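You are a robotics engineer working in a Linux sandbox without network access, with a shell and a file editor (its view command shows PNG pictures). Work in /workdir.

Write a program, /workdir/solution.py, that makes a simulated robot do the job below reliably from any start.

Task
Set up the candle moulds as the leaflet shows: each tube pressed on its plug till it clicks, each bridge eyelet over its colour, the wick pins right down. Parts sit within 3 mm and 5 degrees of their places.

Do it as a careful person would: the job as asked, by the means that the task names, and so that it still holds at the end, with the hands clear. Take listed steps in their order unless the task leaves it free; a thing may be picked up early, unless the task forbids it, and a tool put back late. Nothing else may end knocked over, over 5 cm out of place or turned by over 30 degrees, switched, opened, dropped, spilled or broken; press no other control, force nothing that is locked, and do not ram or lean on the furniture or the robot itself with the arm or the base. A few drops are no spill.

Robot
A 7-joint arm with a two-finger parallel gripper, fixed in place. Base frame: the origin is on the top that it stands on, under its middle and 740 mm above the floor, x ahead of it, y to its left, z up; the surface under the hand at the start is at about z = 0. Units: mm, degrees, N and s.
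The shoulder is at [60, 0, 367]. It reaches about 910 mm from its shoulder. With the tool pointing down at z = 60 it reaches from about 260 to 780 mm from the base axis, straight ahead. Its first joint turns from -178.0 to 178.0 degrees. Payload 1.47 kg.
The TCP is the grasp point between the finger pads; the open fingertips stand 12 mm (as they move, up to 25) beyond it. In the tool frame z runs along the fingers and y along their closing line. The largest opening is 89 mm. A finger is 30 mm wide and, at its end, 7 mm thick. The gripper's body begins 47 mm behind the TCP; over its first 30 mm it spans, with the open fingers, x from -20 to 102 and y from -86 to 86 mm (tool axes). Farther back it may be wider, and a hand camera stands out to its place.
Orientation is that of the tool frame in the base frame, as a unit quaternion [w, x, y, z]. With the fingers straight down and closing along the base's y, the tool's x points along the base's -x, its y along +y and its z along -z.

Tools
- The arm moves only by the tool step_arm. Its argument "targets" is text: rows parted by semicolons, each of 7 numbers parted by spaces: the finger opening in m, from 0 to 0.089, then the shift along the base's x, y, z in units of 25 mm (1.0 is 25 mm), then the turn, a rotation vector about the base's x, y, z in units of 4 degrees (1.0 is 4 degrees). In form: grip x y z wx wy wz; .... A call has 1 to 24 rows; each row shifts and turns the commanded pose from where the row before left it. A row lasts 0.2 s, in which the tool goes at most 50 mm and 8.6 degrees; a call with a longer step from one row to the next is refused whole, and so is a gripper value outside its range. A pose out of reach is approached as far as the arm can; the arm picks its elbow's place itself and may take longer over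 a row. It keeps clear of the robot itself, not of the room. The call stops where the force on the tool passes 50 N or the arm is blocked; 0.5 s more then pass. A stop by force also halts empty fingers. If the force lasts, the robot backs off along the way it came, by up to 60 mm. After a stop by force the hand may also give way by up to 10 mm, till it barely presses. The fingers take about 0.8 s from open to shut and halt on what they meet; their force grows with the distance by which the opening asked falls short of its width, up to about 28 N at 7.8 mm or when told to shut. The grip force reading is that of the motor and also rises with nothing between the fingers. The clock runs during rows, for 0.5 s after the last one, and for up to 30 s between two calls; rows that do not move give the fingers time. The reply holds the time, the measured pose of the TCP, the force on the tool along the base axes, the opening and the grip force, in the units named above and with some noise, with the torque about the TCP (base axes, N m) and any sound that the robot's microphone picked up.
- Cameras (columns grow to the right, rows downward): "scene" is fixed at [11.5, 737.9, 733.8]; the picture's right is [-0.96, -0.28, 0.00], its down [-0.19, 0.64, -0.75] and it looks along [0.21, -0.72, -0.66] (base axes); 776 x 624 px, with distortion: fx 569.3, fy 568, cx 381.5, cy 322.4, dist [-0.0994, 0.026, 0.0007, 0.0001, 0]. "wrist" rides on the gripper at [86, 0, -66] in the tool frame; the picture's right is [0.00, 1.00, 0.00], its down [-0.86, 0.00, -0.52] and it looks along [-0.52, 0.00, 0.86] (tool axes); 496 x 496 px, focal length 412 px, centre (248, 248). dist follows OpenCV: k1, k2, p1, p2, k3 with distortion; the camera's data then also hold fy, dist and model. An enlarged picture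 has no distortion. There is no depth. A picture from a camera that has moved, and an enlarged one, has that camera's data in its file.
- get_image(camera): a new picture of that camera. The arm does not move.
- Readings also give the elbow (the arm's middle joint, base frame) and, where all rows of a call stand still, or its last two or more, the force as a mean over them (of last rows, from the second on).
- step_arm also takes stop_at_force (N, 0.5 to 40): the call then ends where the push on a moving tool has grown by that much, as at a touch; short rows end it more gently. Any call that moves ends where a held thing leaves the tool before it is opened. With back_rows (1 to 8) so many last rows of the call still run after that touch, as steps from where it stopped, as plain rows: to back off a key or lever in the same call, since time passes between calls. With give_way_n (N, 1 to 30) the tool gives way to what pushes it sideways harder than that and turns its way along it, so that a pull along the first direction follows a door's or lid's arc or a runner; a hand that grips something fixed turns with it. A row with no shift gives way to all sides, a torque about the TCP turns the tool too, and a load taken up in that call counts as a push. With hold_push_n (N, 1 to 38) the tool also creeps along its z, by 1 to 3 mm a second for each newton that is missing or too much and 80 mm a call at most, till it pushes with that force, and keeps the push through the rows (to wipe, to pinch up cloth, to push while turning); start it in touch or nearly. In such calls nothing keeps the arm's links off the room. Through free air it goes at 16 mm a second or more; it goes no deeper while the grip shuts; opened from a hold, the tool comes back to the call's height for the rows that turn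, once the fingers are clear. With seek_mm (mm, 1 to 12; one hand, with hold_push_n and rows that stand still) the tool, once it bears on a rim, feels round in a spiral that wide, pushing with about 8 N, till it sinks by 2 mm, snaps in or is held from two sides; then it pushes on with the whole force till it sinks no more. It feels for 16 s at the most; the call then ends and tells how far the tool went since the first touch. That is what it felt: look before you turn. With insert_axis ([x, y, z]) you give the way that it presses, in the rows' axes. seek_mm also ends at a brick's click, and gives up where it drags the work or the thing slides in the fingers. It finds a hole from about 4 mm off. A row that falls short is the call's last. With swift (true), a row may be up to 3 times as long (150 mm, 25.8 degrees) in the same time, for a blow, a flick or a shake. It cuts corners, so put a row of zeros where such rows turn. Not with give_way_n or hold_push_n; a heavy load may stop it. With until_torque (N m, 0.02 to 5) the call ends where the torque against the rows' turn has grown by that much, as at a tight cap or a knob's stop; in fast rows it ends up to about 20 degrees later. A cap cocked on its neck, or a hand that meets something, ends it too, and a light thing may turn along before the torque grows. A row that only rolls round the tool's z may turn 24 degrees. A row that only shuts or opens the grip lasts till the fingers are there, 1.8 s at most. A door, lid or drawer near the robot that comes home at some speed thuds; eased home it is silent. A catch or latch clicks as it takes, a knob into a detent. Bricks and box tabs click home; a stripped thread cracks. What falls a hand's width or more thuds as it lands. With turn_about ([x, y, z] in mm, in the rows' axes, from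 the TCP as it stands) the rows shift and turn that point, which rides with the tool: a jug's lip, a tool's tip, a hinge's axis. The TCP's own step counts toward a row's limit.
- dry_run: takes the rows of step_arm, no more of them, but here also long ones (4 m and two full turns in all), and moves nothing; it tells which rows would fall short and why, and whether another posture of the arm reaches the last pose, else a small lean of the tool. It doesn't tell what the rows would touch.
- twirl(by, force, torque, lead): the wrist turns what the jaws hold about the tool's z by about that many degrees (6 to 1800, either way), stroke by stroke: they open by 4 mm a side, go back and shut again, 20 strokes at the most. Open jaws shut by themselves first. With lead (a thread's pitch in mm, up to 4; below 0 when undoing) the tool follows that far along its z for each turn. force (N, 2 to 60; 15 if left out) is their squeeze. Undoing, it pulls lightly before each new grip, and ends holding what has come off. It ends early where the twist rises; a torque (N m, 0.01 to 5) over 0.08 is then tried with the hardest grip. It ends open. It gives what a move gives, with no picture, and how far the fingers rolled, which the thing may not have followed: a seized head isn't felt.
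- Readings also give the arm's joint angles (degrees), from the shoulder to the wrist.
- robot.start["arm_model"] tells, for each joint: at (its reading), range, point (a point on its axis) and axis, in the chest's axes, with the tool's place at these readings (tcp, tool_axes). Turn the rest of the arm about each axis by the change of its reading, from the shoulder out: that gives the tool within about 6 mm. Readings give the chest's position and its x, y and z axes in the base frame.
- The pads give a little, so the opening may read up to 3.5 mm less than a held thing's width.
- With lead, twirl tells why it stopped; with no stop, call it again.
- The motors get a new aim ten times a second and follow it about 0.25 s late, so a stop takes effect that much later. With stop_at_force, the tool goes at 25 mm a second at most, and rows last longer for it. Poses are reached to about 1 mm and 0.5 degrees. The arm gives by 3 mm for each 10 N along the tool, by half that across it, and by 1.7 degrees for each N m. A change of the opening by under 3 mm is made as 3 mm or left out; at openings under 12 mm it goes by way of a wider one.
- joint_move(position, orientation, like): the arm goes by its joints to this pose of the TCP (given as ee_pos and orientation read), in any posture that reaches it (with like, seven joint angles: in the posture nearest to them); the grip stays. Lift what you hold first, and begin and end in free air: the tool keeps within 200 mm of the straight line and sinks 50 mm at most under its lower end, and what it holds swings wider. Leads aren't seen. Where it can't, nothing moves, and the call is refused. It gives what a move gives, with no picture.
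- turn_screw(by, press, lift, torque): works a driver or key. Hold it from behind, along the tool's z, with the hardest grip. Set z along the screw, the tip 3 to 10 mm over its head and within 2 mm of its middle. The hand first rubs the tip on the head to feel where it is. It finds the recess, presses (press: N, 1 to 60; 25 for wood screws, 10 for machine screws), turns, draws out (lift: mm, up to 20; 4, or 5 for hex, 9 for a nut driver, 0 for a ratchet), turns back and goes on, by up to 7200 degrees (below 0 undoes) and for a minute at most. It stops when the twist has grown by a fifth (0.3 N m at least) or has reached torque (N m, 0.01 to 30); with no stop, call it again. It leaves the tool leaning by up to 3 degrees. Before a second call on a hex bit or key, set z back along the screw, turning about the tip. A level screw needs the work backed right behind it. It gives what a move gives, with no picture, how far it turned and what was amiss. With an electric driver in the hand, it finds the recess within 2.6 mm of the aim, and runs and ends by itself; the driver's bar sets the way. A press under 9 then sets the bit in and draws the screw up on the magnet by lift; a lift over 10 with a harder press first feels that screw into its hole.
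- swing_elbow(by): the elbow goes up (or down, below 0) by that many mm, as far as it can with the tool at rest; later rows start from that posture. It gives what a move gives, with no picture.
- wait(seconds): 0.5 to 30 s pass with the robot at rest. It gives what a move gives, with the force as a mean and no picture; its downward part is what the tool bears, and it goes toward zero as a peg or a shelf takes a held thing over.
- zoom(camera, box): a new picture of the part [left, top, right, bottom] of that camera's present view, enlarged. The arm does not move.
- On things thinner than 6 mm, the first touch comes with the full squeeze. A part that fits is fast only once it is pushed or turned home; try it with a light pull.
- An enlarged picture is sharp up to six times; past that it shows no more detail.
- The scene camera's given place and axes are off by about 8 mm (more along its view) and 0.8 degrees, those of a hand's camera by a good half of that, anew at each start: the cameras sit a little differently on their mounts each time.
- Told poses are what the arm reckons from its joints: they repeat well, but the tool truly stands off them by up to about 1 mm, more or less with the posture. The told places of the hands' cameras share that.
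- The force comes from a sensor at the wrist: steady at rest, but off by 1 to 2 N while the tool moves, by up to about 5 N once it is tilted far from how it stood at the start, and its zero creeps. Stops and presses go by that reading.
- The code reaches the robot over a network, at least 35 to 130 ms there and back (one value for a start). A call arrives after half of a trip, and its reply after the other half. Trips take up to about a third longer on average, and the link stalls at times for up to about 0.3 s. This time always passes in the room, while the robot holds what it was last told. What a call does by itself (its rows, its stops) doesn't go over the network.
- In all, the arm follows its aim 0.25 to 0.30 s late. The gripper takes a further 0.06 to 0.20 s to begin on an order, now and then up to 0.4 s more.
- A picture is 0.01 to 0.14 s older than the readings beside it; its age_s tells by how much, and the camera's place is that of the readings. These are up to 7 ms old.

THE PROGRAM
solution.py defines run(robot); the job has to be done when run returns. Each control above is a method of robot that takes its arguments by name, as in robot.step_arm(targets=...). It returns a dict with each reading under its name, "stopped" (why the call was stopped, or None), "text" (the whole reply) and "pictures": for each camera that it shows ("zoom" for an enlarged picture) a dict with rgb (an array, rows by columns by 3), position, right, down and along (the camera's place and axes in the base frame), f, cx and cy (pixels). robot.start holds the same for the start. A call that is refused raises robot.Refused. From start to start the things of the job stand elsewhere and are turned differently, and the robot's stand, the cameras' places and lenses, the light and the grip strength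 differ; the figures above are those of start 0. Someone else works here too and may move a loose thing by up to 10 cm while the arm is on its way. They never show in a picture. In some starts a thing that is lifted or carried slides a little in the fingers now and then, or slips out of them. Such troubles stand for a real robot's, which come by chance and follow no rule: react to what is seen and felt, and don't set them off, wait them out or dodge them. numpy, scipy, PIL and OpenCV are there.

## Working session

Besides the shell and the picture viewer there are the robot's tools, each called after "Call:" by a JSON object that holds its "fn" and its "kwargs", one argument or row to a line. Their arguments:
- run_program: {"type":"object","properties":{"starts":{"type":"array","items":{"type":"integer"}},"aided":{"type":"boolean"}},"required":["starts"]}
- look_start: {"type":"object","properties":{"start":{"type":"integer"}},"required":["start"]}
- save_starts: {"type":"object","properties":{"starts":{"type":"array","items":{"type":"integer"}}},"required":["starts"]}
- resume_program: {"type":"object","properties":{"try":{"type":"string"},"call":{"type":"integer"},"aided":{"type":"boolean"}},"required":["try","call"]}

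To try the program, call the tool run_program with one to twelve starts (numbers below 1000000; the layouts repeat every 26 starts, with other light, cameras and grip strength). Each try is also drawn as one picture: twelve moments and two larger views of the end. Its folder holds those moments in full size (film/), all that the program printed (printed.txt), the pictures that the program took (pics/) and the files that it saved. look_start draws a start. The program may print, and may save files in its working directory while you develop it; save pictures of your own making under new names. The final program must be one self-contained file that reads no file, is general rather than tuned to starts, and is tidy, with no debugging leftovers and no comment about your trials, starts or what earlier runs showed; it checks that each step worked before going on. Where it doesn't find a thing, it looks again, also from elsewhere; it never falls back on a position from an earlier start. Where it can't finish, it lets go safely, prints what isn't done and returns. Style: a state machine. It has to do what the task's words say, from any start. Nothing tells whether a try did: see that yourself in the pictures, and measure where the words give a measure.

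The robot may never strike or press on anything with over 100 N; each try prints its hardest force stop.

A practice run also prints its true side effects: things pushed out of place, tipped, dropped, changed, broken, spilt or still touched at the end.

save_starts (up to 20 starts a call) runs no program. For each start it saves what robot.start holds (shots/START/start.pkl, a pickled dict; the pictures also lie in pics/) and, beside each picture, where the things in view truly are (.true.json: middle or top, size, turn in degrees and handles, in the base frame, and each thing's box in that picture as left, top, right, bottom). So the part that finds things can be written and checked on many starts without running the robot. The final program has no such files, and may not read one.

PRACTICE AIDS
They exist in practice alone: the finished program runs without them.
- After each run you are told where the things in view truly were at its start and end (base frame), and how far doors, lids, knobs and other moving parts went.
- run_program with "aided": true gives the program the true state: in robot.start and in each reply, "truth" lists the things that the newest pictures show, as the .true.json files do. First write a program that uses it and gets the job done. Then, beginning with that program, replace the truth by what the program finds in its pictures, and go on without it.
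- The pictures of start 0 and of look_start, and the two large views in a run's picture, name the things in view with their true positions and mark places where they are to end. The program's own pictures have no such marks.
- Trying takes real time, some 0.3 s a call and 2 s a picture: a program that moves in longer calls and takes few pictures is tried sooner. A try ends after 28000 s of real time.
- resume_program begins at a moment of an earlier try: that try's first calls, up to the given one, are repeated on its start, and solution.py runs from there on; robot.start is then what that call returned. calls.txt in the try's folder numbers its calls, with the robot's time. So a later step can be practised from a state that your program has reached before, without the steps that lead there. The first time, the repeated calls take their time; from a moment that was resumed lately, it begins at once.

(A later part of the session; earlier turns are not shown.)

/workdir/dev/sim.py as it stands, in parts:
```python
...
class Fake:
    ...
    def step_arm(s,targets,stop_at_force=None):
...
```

Call:
{"fn": "run_program", "kwargs": {
  "starts": [1036,1037,1038,1039,1040]
}}

```text
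start 1036: the program ran to its end; ended at 1269 s after 860 calls; force stops 0; side effects: none; picture: runs/057_start1036/film.png
truly, at the start (base frame, mm): candle mould stand middle [323.0, -62.0, 62.0], turned -86.0 degrees; red mould plug middle [174.0, 119.0, 17.0], turned -103.0 degrees; wick pin middle [265.0, -296.0, 63.0], turned -85.0 degrees; yellow mould plug middle [281.0, 116.0, 19.0], turned 175.0 degrees; wick pin middle [270.0, -355.0, 63.0], turned -85.0 degrees; teal mould plug middle [398.0, 143.0, 19.0], turned 135.0 degrees; wick pin middle [274.0, -415.0, 63.0], turned -85.0 degrees; pin bridge middle [200.0, -360.0, 21.0], turned -85.0 degrees; slim mould tube middle [237.0, 231.0, 24.0], turned -31.0 degrees; middle mould tube middle [314.0, 181.0, 28.0], turned -106.0 degrees; stout mould tube middle [407.0, 231.0, 32.0], turned -60.0 degrees; pin board middle [235.0, -357.0, 27.0], turned -85.0 degrees; teal t-shirt middle [440.0, -563.0, 30.0], its own corners (two of the hem, then the upper outer ends) [[386.0, -579.0, 1.0], [399.0, -517.0, 1.0], [422.0, -467.0, 1.0], [485.0, -580.0, 1.0]], the middle of its top edge [428.0, -512.0, 33.0], 21% lying open; leaflet middle [556.0, -75.0, 133.0], turned -88.0 degrees
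truly, at the end (base frame, mm): candle mould stand middle [323.0, -62.0, 62.0], turned -86.0 degrees; red mould plug middle [319.0, 7.0, 31.0], turned -100.0 degrees; wick pin middle [319.0, 6.0, 80.0], turned -87.0 degrees; yellow mould plug middle [322.0, -57.0, 31.0], turned 104.0 degrees; wick pin middle [322.0, -57.0, 80.0], turned -87.0 degrees; teal mould plug middle [327.0, -128.0, 31.0], turned -10.0 degrees; wick pin middle [327.0, -129.0, 80.0], turned -86.0 degrees; pin bridge middle [323.0, -63.0, 113.0], turned -87.0 degrees; slim mould tube middle [319.0, 7.0, 69.0], turned 80.0 degrees; middle mould tube middle [322.0, -57.0, 69.0], turned 45.0 degrees; stout mould tube middle [327.0, -128.0, 69.0], turned -145.0 degrees; tube board middle [295.0, 200.0, 4.0], turned -90.0 degrees; leaflet middle [556.0, -75.0, 133.0], turned -88.0 degrees; purple towel middle [261.0, 471.0, 28.0], its own corners [[201.0, 527.0, 55.0], [168.0, 418.0, 33.0], [318.0, 408.0, 38.0], [352.0, 524.0, 8.0]], 18% lying open; green linen box middle [260.0, 470.0, 35.0], turned -90.0 degrees
Setback: the hand was stopped on its way to the red tube
The candle moulds are set up.

start 1037: the program ran to its end; ended at 1077 s after 781 calls; force stops 0; side effects: none; picture: runs/057_start1037/film.png
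truly, at the start (base frame, mm): candle mould stand middle [269.0, -94.0, 62.0], turned -89.0 degrees; red mould plug middle [191.0, 116.0, 19.0], turned 176.0 degrees; wick pin middle [210.0, -340.0, 63.0], turned -87.0 degrees; yellow mould plug middle [246.0, 112.0, 19.0], turned -89.0 degrees; wick pin middle [213.0, -400.0, 63.0], turned -87.0 degrees; teal mould plug middle [358.0, 52.0, 16.0], turned 174.0 degrees; wick pin middle [217.0, -460.0, 63.0], turned -87.0 degrees; pin bridge middle [144.0, -404.0, 21.0], turned -87.0 degrees; slim mould tube middle [190.0, 172.0, 24.0], turned -63.0 degrees; middle mould tube middle [244.0, 202.0, 43.0], turned -89.0 degrees; stout mould tube middle [335.0, 141.0, 32.0], turned -84.0 degrees; leaflet middle [505.0, -191.0, 133.0], turned -90.0 degrees; tube board middle [250.0, 157.0, 4.0], turned -89.0 degrees
truly, at the end (base frame, mm): candle mould stand middle [269.0, -94.0, 62.0], turned -89.0 degrees; red mould plug middle [269.0, -24.0, 31.0], turned -48.0 degrees; wick pin middle [269.0, -24.0, 80.0], turned -89.0 degrees; yellow mould plug middle [269.0, -88.0, 31.0], turned -88.0 degrees; wick pin middle [270.0, -89.0, 80.0], turned -90.0 degrees; teal mould plug middle [271.0, -160.0, 31.0], turned -141.0 degrees; wick pin middle [271.0, -160.0, 80.0], turned -89.0 degrees; pin bridge middle [270.0, -94.0, 113.0], turned -89.0 degrees; slim mould tube middle [269.0, -24.0, 69.0], turned 101.0 degrees; middle mould tube middle [269.0, -89.0, 69.0], turned 167.0 degrees; stout mould tube middle [271.0, -160.0, 69.0], turned -63.0 degrees; pin board middle [179.0, -402.0, 27.0], turned -87.0 degrees; leaflet middle [505.0, -191.0, 133.0], turned -90.0 degrees; tube board middle [250.0, 157.0, 4.0],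 turned -89.0 degrees
The candle moulds are set up.

start 1038: the program ran to its end; ended at 1498 s after 1004 calls; force stops 0; side effects: none; picture: runs/057_start1038/film.png
truly, at the start (base frame, mm): candle mould stand middle [267.0, -12.0, 62.0], turned -104.0 degrees; red mould plug middle [163.0, 166.0, 19.0], turned -177.0 degrees; wick pin middle [225.0, -251.0, 63.0], turned -90.0 degrees; yellow mould plug middle [228.0, 179.0, 19.0], turned 129.0 degrees; wick pin middle [225.0, -311.0, 63.0], turned -90.0 degrees; teal mould plug middle [308.0, 211.0, 19.0], turned 85.0 degrees; wick pin middle [225.0, -371.0, 63.0], turned -90.0 degrees; slim mould tube middle [164.0, 271.0, 24.0], turned -20.0 degrees; middle mould tube middle [240.0, 295.0, 43.0], turned -90.0 degrees; stout mould tube middle [342.0, 306.0, 32.0], turned -120.0 degrees; pin board middle [190.0, -310.0, 27.0], turned -90.0 degrees; leaflet middle [498.0, -74.0, 133.0], turned -92.0 degrees; teal t-shirt middle [390.0, -513.0, 30.0], its own corners (two of the hem, then the upper outer ends) [[336.0, -529.0, 1.0], [349.0, -467.0, 1.0], [372.0, -417.0, 1.0], [435.0, -531.0, 1.0]], the middle of its top edge [378.0, -462.0, 33.0], 21% lying open
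truly, at the end (base frame, mm): candle mould stand middle [267.0, -12.0, 62.0], turned -104.0 degrees; red mould plug middle [285.0, 56.0, 31.0], turned -175.0 degrees; wick pin middle [284.0, 56.0, 80.0], turned -87.0 degrees; yellow mould plug middle [269.0, -7.0, 31.0], turned 70.0 degrees; wick pin middle [269.0, -6.0, 80.0], turned 148.0 degrees; teal mould plug middle [251.0, -76.0, 31.0], turned -80.0 degrees; wick pin middle [251.0, -75.0, 80.0], turned -45.0 degrees; pin bridge middle [267.0, -11.0, 113.0], turned -104.0 degrees; slim mould tube middle [285.0, 56.0, 69.0], turned 88.0 degrees; middle mould tube middle [269.0, -7.0, 69.0], turned -130.0 degrees; stout mould tube middle [251.0, -76.0, 69.0], turned 30.0 degrees; tube board middle [245.0, 250.0, 4.0], turned -90.0 degrees; leaflet middle [498.0, -74.0, 133.0], turned -92.0 degrees
Setback: the fingers did not get the yellow tube
Setback: the arm stopped on its way: stopped in row 8: the held thing left the tool; the commanded pose is now the measured one
Setback: the wick pin (yellow) has slid in the fingers
The candle moulds are set up.

start 1039: the program ran to its end; ended at 1063 s after 718 calls; force stops 0; side effects: none; picture: runs/057_start1039/film.png
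truly, at the start (base frame, mm): candle mould stand middle [308.0, 241.0, 62.0], turned -2.0 degrees; red mould plug middle [174.0, 432.0, 17.0], turned -162.0 degrees; wick pin middle [245.0, 5.0, 63.0], turned -83.0 degrees; yellow mould plug middle [290.0, 455.0, 19.0], turned -90.0 degrees; wick pin middle [253.0, -54.0, 63.0], turned -83.0 degrees; teal mould plug middle [386.0, 430.0, 19.0], turned 60.0 degrees; wick pin middle [261.0, -114.0, 63.0], turned -83.0 degrees; pin bridge middle [184.0, -62.0, 21.0], turned -83.0 degrees; slim mould tube middle [219.0, 508.0, 24.0], turned 9.0 degrees; middle mould tube middle [272.0, 536.0, 28.0], turned -9.0 degrees; stout mould tube middle [527.0, 486.0, 24.0], turned 149.0 degrees; tube board middle [295.0, 500.0, 4.0], turned -90.0 degrees; leaflet middle [555.0, 240.0, 133.0], turned -90.0 degrees; purple towel middle [261.0, 771.0, 28.0], its own corners [[200.0, 827.0, 55.0], [168.0, 718.0, 33.0], [318.0, 708.0, 38.0], [352.0, 824.0, 8.0]], 18% lying open; green linen box middle [260.0, 770.0, 35.0], turned -90.0 degrees
truly, at the end (base frame, mm): candle mould stand middle [308.0, 241.0, 62.0], turned -2.0 degrees; red mould plug middle [238.0, 245.0, 31.0], turned 178.0 degrees; wick pin middle [237.0, 244.0, 80.0], turned -76.0 degrees; yellow mould plug middle [303.0, 242.0, 31.0], turned -92.0 degrees; wick pin middle [302.0, 242.0, 80.0], turned -77.0 degrees; teal mould plug middle [373.0, 238.0, 31.0], turned -3.0 degrees; wick pin middle [373.0, 239.0, 80.0], turned -77.0 degrees; pin bridge middle [307.0, 241.0, 113.0], turned -2.0 degrees; slim mould tube middle [238.0, 245.0, 69.0], turned 76.0 degrees; middle mould tube middle [303.0, 242.0, 69.0], turned 114.0 degrees; stout mould tube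 middle [373.0, 238.0, 69.0], turned 13.0 degrees; pin board middle [219.0, -58.0, 27.0], turned -83.0 degrees; leaflet middle [555.0, 240.0, 133.0], turned -90.0 degrees; teal t-shirt middle [440.0, -263.0, 30.0], its own corners (two of the hem, then the upper outer ends) [[386.0, -279.0, 1.0], [399.0, -217.0, 1.0], [422.0, -167.0, 1.0], [485.0, -280.0, 1.0]], the middle of its top edge [428.0, -212.0, 33.0], 21% lying open
The candle moulds are set up.

start 1040: the program ran to its end; ended at 1030 s after 702 calls; force stops 0; side effects: none; picture: runs/057_start1040/film.png
truly, at the start (base frame, mm): candle mould stand middle [283.0, 79.0, 62.0], turned -73.0 degrees; red mould plug middle [119.0, 319.0, 16.0], turned -142.0 degrees; wick pin middle [225.0, -151.0, 63.0], turned -90.0 degrees; yellow mould plug middle [243.0, 290.0, 19.0], turned 171.0 degrees; wick pin middle [225.0, -211.0, 63.0], turned -90.0 degrees; teal mould plug middle [315.0, 305.0, 19.0], turned -90.0 degrees; wick pin middle [225.0, -271.0, 63.0], turned -90.0 degrees; slim mould tube middle [179.0, 406.0, 24.0], turned -96.0 degrees; middle mould tube middle [240.0, 395.0, 43.0], turned -90.0 degrees; stout mould tube middle [306.0, 411.0, 32.0], turned -66.0 degrees; leaflet middle [492.0, 106.0, 133.0], turned -94.0 degrees; tube board middle [245.0, 350.0, 4.0], turned -90.0 degrees
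truly, at the end (base frame, mm): candle mould stand middle [283.0, 79.0, 62.0], turned -73.0 degrees; red mould plug middle [262.0, 146.0, 31.0], turned -50.0 degrees; wick pin middle [261.0, 145.0, 80.0], turned -89.0 degrees; yellow mould plug middle [281.0, 84.0, 31.0], turned 174.0 degrees; wick pin middle [281.0, 84.0, 80.0], turned -93.0 degrees; teal mould plug middle [303.0, 16.0, 31.0], turned -148.0 degrees; wick pin middle [302.0, 15.0, 80.0], turned -88.0 degrees; pin bridge middle [283.0, 78.0, 113.0], turned -73.0 degrees; slim mould tube middle [262.0, 146.0, 69.0], turned 118.0 degrees; middle mould tube middle [281.0, 84.0, 69.0], turned -87.0 degrees; stout mould tube middle [303.0, 16.0, 69.0], turned 116.0 degrees; pin board middle [190.0, -210.0, 27.0], turned -90.0 degrees; leaflet middle [492.0, 106.0, 133.0], turned -94.0 degrees; teal t-shirt middle [390.0, -413.0, 30.0], its own corners (two of the hem, then the upper outer ends) [[336.0, -429.0, 1.0], [349.0, -367.0, 1.0], [372.0, -317.0, 1.0], [435.0, -431.0, 1.0]], the middle of its top edge [378.0, -362.0, 33.0], 21% lying open
Setback: the bridge has slid in the fingers
The candle moulds are set up.
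```

Call:
{"fn": "run_program", "kwargs": {
  "starts": [1043,1045,1046,1047,1048]
}}

```text
start 1043: the program ran to its end; ended at 1215 s after 798 calls; force stops 0; side effects: none; picture: runs/058_start1043/film.png
truly, at the start (base frame, mm): candle mould stand middle [463.0, 18.0, 62.0], turned -135.0 degrees; red mould plug middle [591.0, 226.0, 19.0], turned -178.0 degrees; wick pin middle [252.0, -110.0, 63.0], turned -139.0 degrees; yellow mould plug middle [605.0, 121.0, 19.0], turned 62.0 degrees; wick pin middle [207.0, -149.0, 63.0], turned -139.0 degrees; teal mould plug middle [677.0, 89.0, 18.0], turned -32.0 degrees; wick pin middle [161.0, -188.0, 63.0], turned -139.0 degrees; pin bridge middle [162.0, -96.0, 21.0], turned -139.0 degrees; slim mould tube middle [571.0, 294.0, 24.0], turned -58.0 degrees; middle mould tube middle [661.0, 251.0, 43.0], turned -135.0 degrees; stout mould tube middle [714.0, 198.0, 43.0], turned -135.0 degrees; leaflet middle [633.0, -152.0, 133.0], turned -135.0 degrees; pin board middle [185.0, -122.0, 27.0], turned -139.0 degrees
truly, at the end (base frame, mm): candle mould stand middle [463.0, 18.0, 62.0], turned -135.0 degrees; red mould plug middle [513.0, 67.0, 31.0], turned -179.0 degrees; wick pin middle [513.0, 66.0, 80.0], turned -134.0 degrees; yellow mould plug middle [468.0, 22.0, 31.0], turned 82.0 degrees; wick pin middle [468.0, 21.0, 80.0], turned -74.0 degrees; teal mould plug middle [417.0, -29.0, 31.0], turned -168.0 degrees; wick pin middle [417.0, -30.0, 80.0], turned -150.0 degrees; pin bridge middle [463.0, 17.0, 113.0], turned -135.0 degrees; slim mould tube middle [513.0, 67.0, 69.0], turned 108.0 degrees; middle mould tube middle [468.0, 22.0, 69.0], turned -133.0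 degrees; stout mould tube middle [418.0, -29.0, 70.0], turned -55.0 degrees; pin board middle [185.0, -122.0, 27.0], turned -139.0 degrees; leaflet middle [633.0, -152.0, 133.0], turned -135.0 degrees; tube board middle [633.0, 216.0, 4.0], turned -135.0 degrees
Setback: the red plug is not quite in its place
Setback: the teal tube has slid in the fingers
Setback: there is no free way for the arm
The candle moulds are set up.

start 1045: the program ran to its end; ended at 1148 s after 796 calls; force stops 0; side effects: none; picture: runs/058_start1045/film.png
truly, at the start (base frame, mm): candle mould stand middle [281.0, 0.0, 62.0], turned -74.0 degrees; red mould plug middle [181.0, 174.0, 19.0], turned -95.0 degrees; wick pin middle [183.0, -246.0, 63.0], turned -83.0 degrees; yellow mould plug middle [240.0, 205.0, 19.0], turned -90.0 degrees; wick pin middle [190.0, -306.0, 63.0], turned -83.0 degrees; teal mould plug middle [315.0, 205.0, 19.0], turned -90.0 degrees; wick pin middle [198.0, -366.0, 63.0], turned -83.0 degrees; pin bridge middle [121.0, -314.0, 21.0], turned -83.0 degrees; slim mould tube middle [148.0, 317.0, 24.0], turned -74.0 degrees; middle mould tube middle [224.0, 289.0, 28.0], turned -172.0 degrees; stout mould tube middle [355.0, 289.0, 32.0], turned 43.0 degrees; leaflet middle [490.0, -1.0, 133.0], turned -92.0 degrees; tube board middle [245.0, 250.0, 4.0], turned -90.0 degrees
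truly, at the end (base frame, mm): candle mould stand middle [281.0, 0.0, 62.0], turned -74.0 degrees; red mould plug middle [262.0, 67.0, 31.0], turned -7.0 degrees; wick pin middle [262.0, 66.0, 80.0], turned 15.0 degrees; yellow mould plug middle [279.0, 6.0, 31.0], turned 74.0 degrees; wick pin middle [279.0, 5.0, 80.0], turned -89.0 degrees; teal mould plug middle [298.0, -64.0, 31.0], turned -164.0 degrees; wick pin middle [299.0, -65.0, 80.0], turned -90.0 degrees; pin bridge middle [281.0, -1.0, 113.0], turned -74.0 degrees; slim mould tube middle [262.0, 67.0, 69.0], turned 115.0 degrees; middle mould tube middle [279.0, 6.0, 69.0], turned 20.0 degrees; stout mould tube middle [298.0, -64.0, 69.0], turned 30.0 degrees; tube board middle [245.0, 250.0, 4.0], turned -90.0 degrees; leaflet middle [490.0, -1.0, 133.0], turned -92.0 degrees
Setback: the fingers did not get the red plug
The candle moulds are set up.

start 1046: the program ran to its end; ended at 1435 s after 1003 calls; force stops 0; side effects: none; picture: runs/058_start1046/film.png
truly, at the start (base frame, mm): candle mould stand middle [272.0, 93.0, 62.0], turned -81.0 degrees; red mould plug middle [136.0, 312.0, 19.0], turned -11.0 degrees; wick pin middle [207.0, -148.0, 63.0], turned -86.0 degrees; yellow mould plug middle [228.0, 284.0, 19.0], turned 79.0 degrees; wick pin middle [211.0, -208.0, 63.0], turned -86.0 degrees; teal mould plug middle [315.0, 305.0, 19.0], turned -90.0 degrees; wick pin middle [215.0, -268.0, 63.0], turned -86.0 degrees; pin bridge middle [142.0, -211.0, 21.0], turned -86.0 degrees; slim mould tube middle [165.0, 395.0, 43.0], turned -90.0 degrees; middle mould tube middle [221.0, 372.0, 28.0], turned -86.0 degrees; stout mould tube middle [315.0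, 395.0, 43.0], turned -90.0 degrees; leaflet middle [491.0, 70.0, 133.0], turned -91.0 degrees; tube board middle [245.0, 350.0, 4.0], turned -90.0 degrees
truly, at the end (base frame, mm): candle mould stand middle [272.0, 93.0, 62.0], turned -81.0 degrees; red mould plug middle [260.0, 162.0, 31.0], turned -163.0 degrees; wick pin middle [260.0, 162.0, 80.0], turned 24.0 degrees; yellow mould plug middle [271.0, 100.0, 31.0], turned 77.0 degrees; wick pin middle [270.0, 99.0, 80.0], turned -97.0 degrees; teal mould plug middle [282.0, 28.0, 31.0], turned 43.0 degrees; wick pin middle [282.0, 27.0, 80.0], turned -81.0 degrees; pin bridge middle [271.0, 93.0, 113.0], turned -81.0 degrees; slim mould tube middle [260.0, 162.0, 69.0], turned -82.0 degrees; middle mould tube middle [271.0, 100.0, 69.0], turned 96.0 degrees; stout mould tube middle [282.0, 28.0, 69.0], turned -97.0 degrees; leaflet middle [491.0, 70.0, 133.0], turned -91.0 degrees; tube board middle [245.0, 350.0, 4.0], turned -90.0 degrees; pin board middle [177.0, -209.0, 27.0], turned -86.0 degrees
Setback: the red plug was not seen well in the fingers
Setback: the fingers did not get the teal plug
Setback: the arm stopped on its way: the held thing left the tool; the commanded pose is now the measured one
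Setback: the arm stopped on its way: stopped in row 6: the held thing left the tool; the commanded pose is now the measured one
Setback: the wick pin (yellow) has slid in the fingers
The candle moulds are set up.

start 1047: the program ran to its end; ended at 1012 s after 709 calls; force stops 0; side effects: none; picture: runs/058_start1047/film.png
truly, at the start (base frame, mm): candle mould stand middle [306.0, 162.0, 62.0], turned -180.0 degrees; red mould plug middle [223.0, 336.0, 19.0], turned -87.0 degrees; wick pin middle [275.0, -96.0, 63.0], turned -94.0 degrees; yellow mould plug middle [298.0, 341.0, 19.0], turned -87.0 degrees; wick pin middle [271.0, -156.0, 63.0], turned -94.0 degrees; teal mould plug middle [406.0, 350.0, 19.0], turned 170.0 degrees; wick pin middle [267.0, -216.0, 63.0], turned -94.0 degrees; pin bridge middle [202.0, -151.0, 21.0], turned -94.0 degrees; slim mould tube middle [194.0, 440.0, 24.0], turned -58.0 degrees; middle mould tube middle [289.0, 401.0, 28.0], turned -67.0 degrees; stout mould tube middle [368.0, 435.0, 43.0], turned -87.0 degrees; leaflet middle [553.0, 160.0, 133.0], turned -89.0 degrees
truly, at the end (base frame, mm): candle mould stand middle [306.0, 162.0, 62.0], turned -180.0 degrees; red mould plug middle [375.0, 162.0, 31.0], turned -102.0 degrees; wick pin middle [375.0, 163.0, 80.0], turned 0.0 degrees; yellow mould plug middle [311.0, 162.0, 31.0], turned -87.0 degrees; wick pin middle [311.0, 162.0, 80.0], turned -90.0 degrees; teal mould plug middle [240.0, 161.0, 31.0], turned 171.0 degrees; wick pin middle [239.0, 161.0, 80.0], turned -89.0 degrees; pin bridge middle [305.0, 162.0, 113.0], turned -180.0 degrees; slim mould tube middle [375.0, 162.0, 69.0], turned 79.0 degrees; middle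 mould tube middle [311.0, 162.0, 69.0], turned 49.0 degrees; stout mould tube middle [240.0, 161.0, 69.0], turned -86.0 degrees; leaflet middle [553.0, 160.0, 133.0], turned -89.0 degrees; tube board middle [301.0, 386.0, 4.0], turned -87.0 degrees
The candle moulds are set up.

start 1048: the program ran to its end; ended at 1082 s after 716 calls; force stops 0; side effects: none; picture: runs/058_start1048/film.png
truly, at the start (base frame, mm): candle mould stand middle [296.0, 86.0, 62.0], turned 15.0 degrees; red mould plug middle [221.0, 292.0, 19.0], turned 83.0 degrees; wick pin middle [246.0, -201.0, 63.0], turned -87.0 degrees; yellow mould plug middle [290.0, 255.0, 19.0], turned -90.0 degrees; wick pin middle [249.0, -261.0, 63.0], turned -87.0 degrees; teal mould plug middle [365.0, 255.0, 19.0], turned -90.0 degrees; wick pin middle [253.0, -321.0, 63.0], turned -87.0 degrees; pin bridge middle [180.0, -264.0, 21.0], turned -87.0 degrees; slim mould tube middle [183.0, 347.0, 24.0], turned -79.0 degrees; middle mould tube middle [290.0, 345.0, 43.0], turned -90.0 degrees; stout mould tube middle [365.0, 345.0, 43.0], turned -90.0 degrees; leaflet middle [555.0, 40.0, 133.0], turned -90.0 degrees; tube board middle [295.0, 300.0, 4.0], turned -90.0 degrees
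truly, at the end (base frame, mm): candle mould stand middle [296.0, 86.0, 62.0], turned 15.0 degrees; red mould plug middle [229.0, 68.0, 31.0], turned -83.0 degrees; wick pin middle [229.0, 67.0, 80.0], turned -86.0 degrees; yellow mould plug middle [291.0, 84.0, 31.0], turned -90.0 degrees; wick pin middle [292.0, 84.0, 80.0], turned -90.0 degrees; teal mould plug middle [361.0, 103.0, 31.0], turned -89.0 degrees; wick pin middle [361.0, 103.0, 80.0], turned -92.0 degrees; pin bridge middle [297.0, 86.0, 113.0], turned 15.0 degrees; slim mould tube middle [229.0, 68.0, 69.0], turned -63.0 degrees; middle mould tube middle [291.0, 84.0, 69.0], turned -90.0 degrees; stout mould tube middle [361.0, 103.0, 69.0], turned -90.0 degrees; pin board middle [215.0, -262.0, 27.0], turned -87.0 degrees; leaflet middle [555.0, 40.0, 133.0], turned -90.0 degrees; tube board middle [295.0, 300.0, 4.0], turned -90.0 degrees
The candle moulds are set up.
```

View /workdir/runs/057_start1038/film.png

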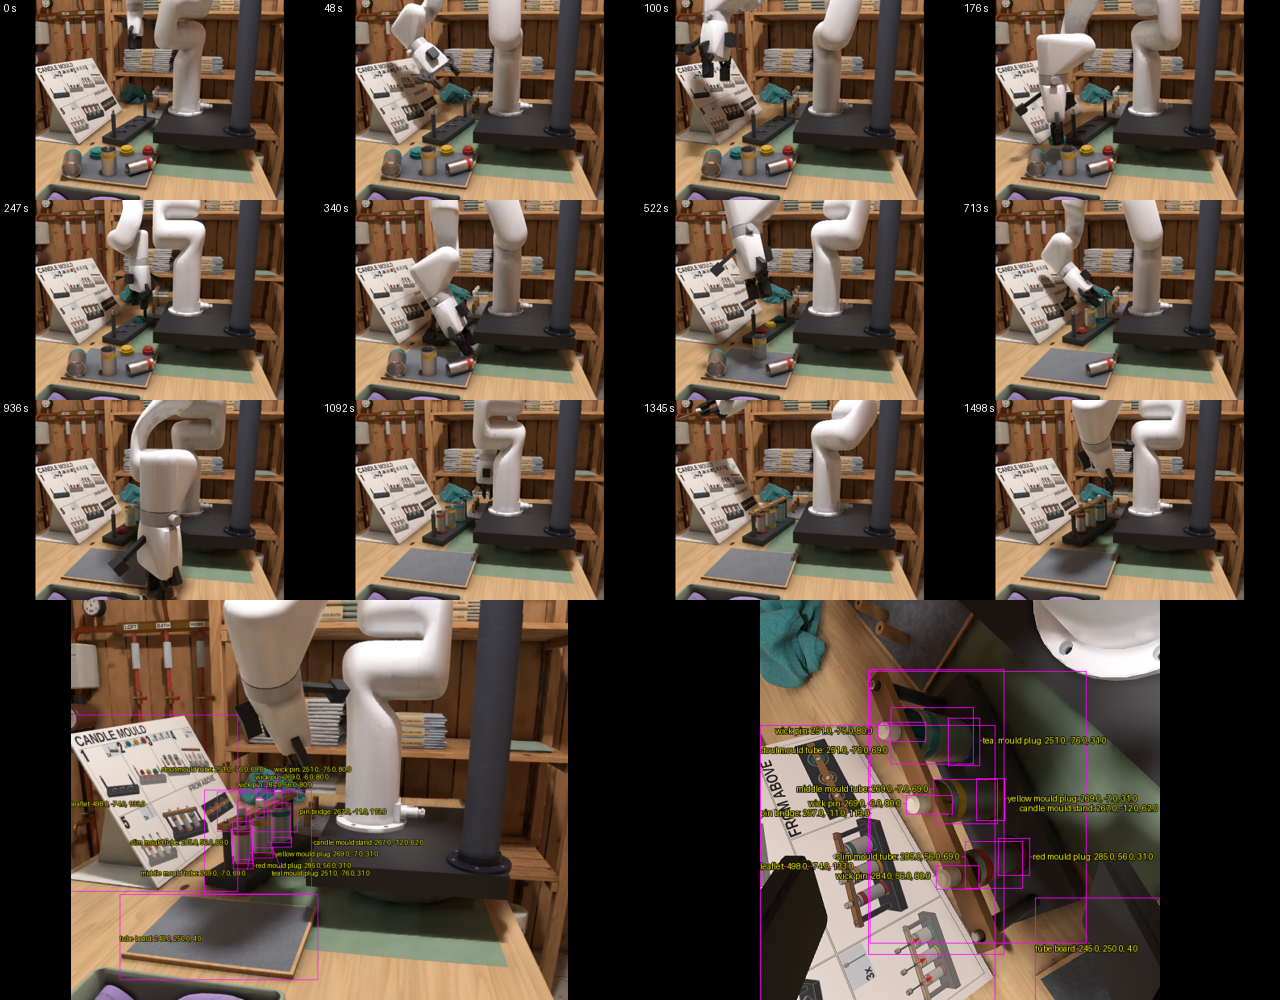

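```bash
cd /workdir; ls runs/058_start1043 | head; cat runs/058_start1043/printed.txt; wc -l runs/058_start1043/calls.txt; grep -n -i -E "snap|hold_push|stop_at_force.{0,4}3[0-9]" runs/058_start1043/calls.txt | cut -c1-220 | head -30; sed -n 400,404p runs/058_start1043/calls.txt | cut -c1-300
```

```text
calls.txt
film
film.png
pics
printed.txt
solution.py
Setback: the red plug is not quite in its place
Setback: the teal tube has slid in the fingers
Setback: there is no free way for the arm
The candle moulds are set up.
798 runs/058_start1043/calls.txt
400 608.8 s zoom
401 610.2 s step_arm
402 611.5 s step_arm
403 612.8 s step_arm
404 614.1 s step_arm
```

```bash
cd /workdir && cat src/h_arm.py | cut -c1-160
```

```text
# ---------------------------------------------------------------- the arm

WIDE_OPEN, GENTLE_STEP, LIFT_STEP = 89.0, 12.0, 2.5
LONGEST_LEG = np.array([50, 45, 60, 60, 80, 70, 170])
WRIST_CAMERA = {"f": 412.0, "middle": 248.0, "size": 496}


class Arm:
    """Moves the robot and keeps its last readings."""

    def __init__(self, robot):
        self.robot = robot
        self.mount, self.calibrated = np.eye(4), False
        self.sounds = ""
        self.read(robot.start)
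        self.aim, self.grip = self.tool, min(self.opening, WIDE_OPEN)

    def read(self, reply):
        w, x, y, z = reply["orientation"]
        self.tool = pose(reply["ee_pos"], Rotation.from_quat([x, y, z, w]).as_matrix())
        self.joints = np.array(reply["joint angles"], float)
        self.opening, self.squeeze = reply["opening"], reply["grasp_force"]
        self.force = np.array(reply.get("mean force", reply["wrist_force"]), float)
        self.stopped = reply.get("stopped") or next((name for name in reply if name.startswith("out of reach")), None)

    def call(self, name, **arguments):
        try:
            reply = getattr(self.robot, name)(**arguments)
        except self.robot.Refused as refusal:
            raise Trouble(f"{name} was refused: {refusal}") from refusal
        self.sounds += str(reply.get("heard", ""))
        return reply

    def rows(self, target, step, still):
        shift, rotation = origin(target) - origin(self.aim), rotation_between(self.aim, target)
        count = int(np.ceil(max(norm(shift) / step, norm(rotation) / 6) - 1e-3))
        steps = [np.append(shift / 25, rotation / 4) / max(count, 1)] * count + [np.zeros(6)] * still
        return [" ".join(f"{value:.5f}" for value in (self.grip / 1000, *row)) for row in steps or [np.zeros(6)]]

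    def line(self, target, step=20.0, still=1, **options):
        """Moves the tool straight to a pose; tells whether it got there without a stop."""
        rows, start = self.rows(target, step, still), self.aim
        for first in range(0, len(rows), 24):
            self.read(self.call("step_arm", targets=";".join(rows[first:first + 24]), **options))
            if self.stopped:
                way = origin(target) - origin(start)
                share = dot(origin(self.tool) - origin(start), way) / max(dot(way, way), 1e-9)
                self.aim = blend(start, target, share) if "row's line" in self.stopped else self.tool
                return False
        self.aim = target
        return True

    def shift(self, by, **options):
        return self.line(shifted(self.aim, by), **options)

        self.grip = float(np.clip(opening, 0, WIDE_OPEN))
        self.line(self.aim, still=3)

    def glide(self, target, step=25.0):
        if not self.line(target, step):
            raise Trouble(f"the arm stopped on its way: {self.stopped}")

    def travel(self, goal, halvings=3):
        """Goes to a posture in legs that stay near the straight line, and halves those that are refused."""
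        start = self.joints
        legs = int(np.abs((goal - start) / LONGEST_LEG).max()) + 1
        for joints in np.linspace(start, goal, legs + 1)[1:]:
            target = tool_pose(joints)
            x, y, z, w = Rotation.from_matrix(target[:3, :3]).as_quat().tolist()
            try:
                reply = self.call("joint_move", position=origin(target).tolist(), orientation=[w, x, y, z],
                                  like=joints.tolist())
            except Trouble:
                if halvings == 0:
                    raise
                self.travel((self.joints + joints) / 2, halvings - 1)
                self.travel(joints, halvings - 1)
                continue
            self.read(reply)
            self.aim = self.tool if self.stopped else target
            if self.stopped:
                raise Trouble(f"the arm stopped on its way: {self.stopped}")

    def convey(self, goal):
        """Goes to a posture slowly, by the way that the joints would take."""
        for joints in np.linspace(self.joints, goal, int(np.abs(goal - self.joints).max() / 12) + 2)[1:]:
            way = follow(self.joints, tool_pose(joints))
            if joint_margin(way) > 3 and np.abs(way - joints).max() < 12:
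                self.glide(tool_pose(joints), GENTLE_STEP)
            if np.abs(self.joints - joints).max() > 4:
                self.travel(joints)

    def rest(self, seconds):
        self.read(self.call("wait", seconds=seconds))

    def settle(self, target):
        """Goes to a pose, and makes up for what the arm falls short of it."""
        self.line(target, still=2)
        for _ in range(3):
            shift, rotation = origin(target) - origin(self.tool), rotation_between(self.tool, target)
            if norm(shift) > 6 or norm(rotation) > 3 or self.stopped:
                raise Trouble("the arm did not reach its pose")
            if norm(shift) < 0.45 and norm(rotation) < 0.2:
                break
            self.line(moved(self.aim, 0.8 * shift, 0.8 * rotation), still=2)

    def press(self, force, lowest):
        """Pushes down harder and harder, keeping the push upright, till a snap, a force or a height; then eases off."""
        self.rest(0.5)
        start, place, unloaded, drift, self.sounds = self.aim, origin(self.tool), self.force, 0 * EX, ""
        for _ in range(24):
            self.shift(drift - 2 * EZ, still=3)
            push = self.force - unloaded
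            if self.stopped or "snap" in self.sounds or push[2] > force:
                break
            if self.tool[2, 3] < lowest:
                self.set_grip(self.grip + 10 * np.sign(self.opening - self.grip))
                break
            drift = (0.5 * (place - origin(self.tool)) + 0.3 * push).clip(-1.5, 1.5) * [1, 1, 0]
        if not self.line(start, step=5):
            self.line(start, step=5)

    def holds(self, width):
        return self.squeeze > 4 and -4.5 < self.opening - width < 2.5

    def view(self, reply, name):
        slack = 0.0 if self.calibrated else 5.0
        screens = [solid.placed(self.tool, slack) for solid in finger_solids(self.opening)]
        return View(reply["pictures"][name], self.mount, screens + ROBOT_BASE)

    def look(self):
        return self.view(self.call("get_image", camera="wrist"), "wrist")

    def zoom(self, left, top, side):
        return self.view(self.call("zoom", camera="wrist", box=[left, top, left + side, top + side]), "zoom")

    def look_sharp(self):
        whole = self.look()
        side = int(whole.size[0]) // 2 + 12
        corners = itertools.product((0, int(whole.size[0]) - side), repeat=2)
        return whole.sharpened([self.zoom(left, top, side) for left, top in corners])

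    def look_at(self, points, margin):
        """A picture of some points and a margin round them, enlarged as far as they allow."""
        f, middle, size = WRIST_CAMERA.values()
        local = apply(inverse(self.tool @ CAMERA_IN_TOOL @ self.mount), np.reshape(points, (-1, 3)))
        depth = local[:, 2:].clip(20)
        pixels, border = middle + f * local[:, :2] / depth, f * margin / depth
        low, high = (pixels - border).min(0).clip(0, size), (pixels + border).max(0).clip(0, size)
        side = int(np.clip((high - low).max(), size / 6, size))
        if side > 0.75 * size:
            return self.look_sharp()
        return self.zoom(*(int(value) for value in np.clip((low + high - side) / 2, 0, size - side)), side)
```

```bash
cd /workdir && python - <<'E'
import itertools
L=[l.split() for l in open('runs/058_start1043/calls.txt')]
out=[]
for k,g in itertools.groupby(L[230:640],key=lambda l:{'zoom':'z','get_image':'z','step_arm':'s','wait':'w','joint_move':'J'}.get(l[3],l[3])):
    g=list(g); out.append(f"{k}{len(g)}"+(f"@{g[0][0]}" if k in 'zw' else ''))
print(' '.join(out))
E
ls runs/058_start1043/pics | grep png | sort -n | tr '\n' ' ' | sed 's/.png//g; s/_zoom/z/g; s/_wrist/w/g' | cut -c1-2500; cat dev/rp.py | head -40 | cut -c1-200
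```

```text
s8 z1@239 s1 J2 s1 w1@244 s2 z3@247 s10 J1 s1 J1 s1 J1 w1@265 s4 z2@270 s7 z1@279 s1 J1 s1 w1@283 s6 w1@290 s12 z1@303 J2 w1@306 s4 z1@311 s12 J1 s4 J1 s1 w1@331 s4 z6@336 w1@342 s3 J1 s1 J1 s1 J1 s1 J3 w1@355 s4 z2@360 s9 z1@371 s1 J1 s1 w1@375 s8 w1@384 s8 z1@393 J1 s1 w1@396 s3 z1@400 s12 J1 s1 J1 s1 J1 s1 J1 s1 J2 s1 J1 s1 J1 s1 J1 s2 J1 s6 w1@438 s4 z2@443 s9 z1@454 s2 J2 s1 w1@460 s8 w1@469 s10 z1@480 J2 s1 w1@484 s5 z1@490 s13 w1@504 s3 J1 s1 J2 s1 J1 s1 J1 s1 w1@517 s4 z1@522 s1 J1 s1 J1 w1@527 z5@528 s2 J1 s1 J1 s2 J1 s2 J1 s1 J1 s2 J1 s2 J1 s1 J1 s1 J1 w1@556 z5@557 s3 J1 s2 J1 s1 J1 s1 J1 s2 J1 s2 J1 s1 J1 s2 J1 s1 J1 s1 J1 s1 J7 s2 J1 s1 J1 s1 w1@602 z5@603 s8 J1 s3 J1 s2 J1 w1@624 s4 z1@629 s8 z1@638 J2
000_scene 000w 005w 008w 012w 016w 019w 023w 024z 025z 026z 027z 031w 032z 033z 034z 035z 044w 045z 046z 047z 048z 057w 058z 059z 060z 061z 065w 066z 067z 068z 069z 073w 074z 075z 076z 077z 082w 083z 084z 085z 086z 090w 091z 092z 093z 094z 101w 102z 103z 104z 105z 117z 140w 141z 153z 164z 165z 166z 189w 190z 203z 212z 223z 258w 259z 270z 279z 280z 281z 303w 304z 313z 338z 347z 373w 374w 376z 377z 378z 379z 398w 399z 410z 433z 440z 485w 486z 496z 524z 534z 568w 574w 575z 576z 577z 578z 604w 605z 606z 607z 608z 651w 652z 653z 654z 655z 678z 687z 696z 724w 725z 733z 742z 765w 766z 780z 788z 813w 814z 827z 831w 832z 833z 834z 835z 838w 839z 840z 841z 842z 846w 847z 848z 849z 850z 
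"""replay(run, upto=None, src=None) re-runs a try offline with the solution.py stored in its folder (or the current src)"""
import pickle,glob,os,sys,cv2,numpy as np
np.set_printoptions(precision=2,suppress=True,linewidth=170)
class End(BaseException): pass
def folder(run): return sorted(glob.glob(f'/workdir/runs/{run}'))[-1] if '_' in run else glob.glob(f'/workdir/runs/{run}_*')[0]
def getlog(run): return pickle.load(open(folder(run)+'/log.pkl','rb'))
class Replay:
    replay=1
    class Refused(Exception): pass
    def __init__(s,run,upto):
        s.dir=folder(run); s.log=getlog(run); s.i=0; s.upto=upto; s.files={}
        files=[f for f in sorted(glob.glob(s.dir+'/pics/*.png'),key=lambda f:int(os.path.basename(f).split('_')[0])) if not os.path.basename(f).startswith('000')]
        k=0
        for i,(n,kw,r) in enumerate(s.log):
            if i and r.get('pictures'): s.files[i]=files[k] if k<len(files) else None; k+=1
        s.start=s.log[0][2]; s.start=dict(s.start,pictures={})
    def reply(s,i):
        r=dict(s.log[i][2])
        if r.get('pictures'): r['pictures']={k:dict(p,rgb=cv2.imread(s.files[i])[:,:,::-1]) for k,p in r['pictures'].items()}
        return r
    def __getattr__(s,name):
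        def f(**kw):
            s.i+=1
            if s.i>=min(len(s.log),s.upto or 1e9): raise End()
            if s.log[s.i][0]!=name: print('DIVERGED',s.i,name,s.log[s.i][0]); raise End()
            if 'refused' in s.log[s.i][2]: raise s.Refused(s.log[s.i][2]['refused'])
            return s.reply(s.i)
        return f
def replay(run,upto=None,current=False):
    G={}; src=open('/workdir/solution.py' if current else folder(run)+'/solution.py').read(); exec(compile(src,'sol','exec'),G)
    R=Replay(run,upto); job=G['Job'](R); R.job=job
    try: job.run()
    except End: pass
    return G,job,R
def truth(log,name):
    return [(i,r['time_s'],t) for i,(n,k,r) in enumerate(log) for t in r.get('truth',[]) if t['name']==name]
```

```bash
cd /workdir && cmp solution.py tmp/plain057.py && cat > solution.py <<'E'
def run(robot):
    print(robot.start["text"][:900])
    print("heard:", robot.start.get("heard"))
    r = robot.step_arm(targets=";".join([f"{robot.start['opening']/1000:.4f} 0 0 0.2 0 0 0"] * 9))
    for cam in ("wrist", "scene"):
        r = robot.get_image(camera=cam)
        for t in r.get("truth", []):
            if "tube" in t["name"] or "plug" in t["name"]:
                print({k: v for k, v in t.items() if k not in ("box", "size")})
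E
```

```text
(no output)
```

Call:
{"fn": "resume_program", "kwargs": {
  "try": "058_start1043",
  "call": 390,
  "aided": true
}}

```text
start 1043: the program ran to its end; ended at 598 s after 3 calls; force stops 0; side effects: none; picture: runs/059_start1043/film.png
truly, at the start (base frame, mm): candle mould stand middle [463.0, 18.0, 62.0], turned -135.0 degrees; red mould plug middle [591.0, 226.0, 19.0], turned -178.0 degrees; wick pin middle [252.0, -110.0, 63.0], turned -139.0 degrees; yellow mould plug middle [605.0, 121.0, 19.0], turned 62.0 degrees; wick pin middle [207.0, -149.0, 63.0], turned -139.0 degrees; teal mould plug middle [677.0, 89.0, 18.0], turned -32.0 degrees; wick pin middle [161.0, -188.0, 63.0], turned -139.0 degrees; pin bridge middle [162.0, -96.0, 21.0], turned -139.0 degrees; slim mould tube middle [571.0, 294.0, 24.0], turned -58.0 degrees; middle mould tube middle [661.0, 251.0, 43.0], turned -135.0 degrees; stout mould tube middle [714.0, 198.0, 43.0], turned -135.0 degrees; leaflet middle [633.0, -152.0, 133.0], turned -135.0 degrees; pin board middle [185.0, -122.0, 27.0], turned -139.0 degrees
truly, at the end (base frame, mm): candle mould stand middle [463.0, 18.0, 62.0], turned -135.0 degrees; red mould plug middle [513.0, 67.0, 31.0], turned -178.0 degrees; wick pin middle [252.0, -110.0, 63.0], turned -139.0 degrees; yellow mould plug middle [468.0, 22.0, 31.0], turned 82.0 degrees; wick pin middle [207.0, -149.0, 63.0], turned -139.0 degrees; teal mould plug middle [417.0, -29.0, 31.0], turned -168.0 degrees; wick pin middle [161.0, -188.0, 63.0], turned -139.0 degrees; pin bridge middle [162.0, -96.0, 21.0], turned -139.0 degrees; slim mould tube middle [573.0, 291.0, 24.0], turned -58.0 degrees; middle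 mould tube middle [468.0, 22.0, 69.0], turned -133.0 degrees; stout mould tube middle [418.0, -29.0, 70.0], turned -55.0 degrees; leaflet middle [633.0, -152.0, 133.0], turned -135.0 degrees; pin board middle [185.0, -122.0, 27.0], turned -139.0 degrees; tube board middle [633.0, 216.0, 4.0], turned -135.0 degrees
time_s: 595.3
ee_pos: [417.7, -30.3, 129.7]
orientation: [0.002, 0.924, -0.383, 0.0]
wrist_force: [0.0, 0.1, 1.6]
moment: [0.02, 0.12, 0.0]
opening: 35.9
grasp_force: 0.0
joint angles: [1.5, 3.6, -6.2, 151.9, 0.3, 24.6, 40.1]
elbow: [131.0, -3.9, 655.8]
joints allow a turn about the tool's z of: [130.0, -210.0]
chest position: [-0.0, 0.0, 367.2]
chest axes: [[1.0, 0.0, 0.0], [0.0, 1.0, 0.0], [0.0, 0.0, 1.0]]
stopped in row 2: the held thing left the tool; the commanded pose is now the measured one
heard: None
{'name': 'red mould plug', 'centre': [513.0, 67.0, 31.0], 'yaw': -178.0, 'tilt': 0, 'foot_top_z': [20.0, 42.0]}
{'name': 'yellow mould plug', 'centre': [468.0, 22.0, 31.0], 'yaw': 82.0, 'tilt': 0, 'foot_top_z': [20.0, 42.0]}
{'name': 'teal mould plug', 'centre': [417.0, -29.0, 31.0], 'yaw': -168.0, 'tilt': 0, 'foot_top_z': [20.0, 42.0]}
{'name': 'slim mould tube', 'centre': [573.0, 291.0, 24.0], 'yaw': -58.0, 'tilt': 90, 'foot_top_z': [5.0, 43.0]}
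{'name': 'middle mould tube', 'centre': [468.0, 22.0, 69.0], 'yaw': -133.0, 'tilt': 0, 'foot_top_z': [34.0, 104.0]}
{'name': 'stout mould tube', 'centre': [418.0, -29.0, 70.0], 'yaw': -55.0, 'tilt': 0, 'foot_top_z': [35.0, 105.0]}
{'name': 'tube board', 'centre': [633.0, 216.0, 4.0], 'yaw': -135.0, 'tilt': 0, 'foot_top_z': [0.0, 8.0]}
{'name': 'red mould plug', 'centre': [513.0, 67.0, 31.0], 'yaw': -178.0, 'tilt': 0, 'foot_top_z': [20.0, 42.0]}
{'name': 'yellow mould plug', 'centre': [468.0, 22.0, 31.0], 'yaw': 82.0, 'tilt': 0, 'foot_top_z': [20.0, 42.0]}
{'name': 'teal mould plug', 'centre': [417.0, -29.0, 31.0], 'yaw': -168.0, 'tilt': 0, 'foot_top_z': [20.0, 42.0]}
{'name': 'slim mould tube', 'centre': [573.0, 291.0, 24.0], 'yaw': -58.0, 'tilt': 90, 'foot_top_z': [5.0, 43.0]}
{'name': 'middle mould tube', 'centre': [468.0, 22.0, 69.0], 'yaw': -133.0, 'tilt': 0, 'foot_top_z': [34.0, 104.0]}
{'name': 'stout mould tube', 'centre': [418.0, -29.0, 70.0], 'yaw': -55.0, 'tilt': 0, 'foot_top_z': [35.0, 105.0]}
{'name': 'tube board', 'centre': [633.0, 216.0, 4.0], 'yaw': -135.0, 'tilt': 0, 'foot_top_z': [0.0, 8.0]}
```

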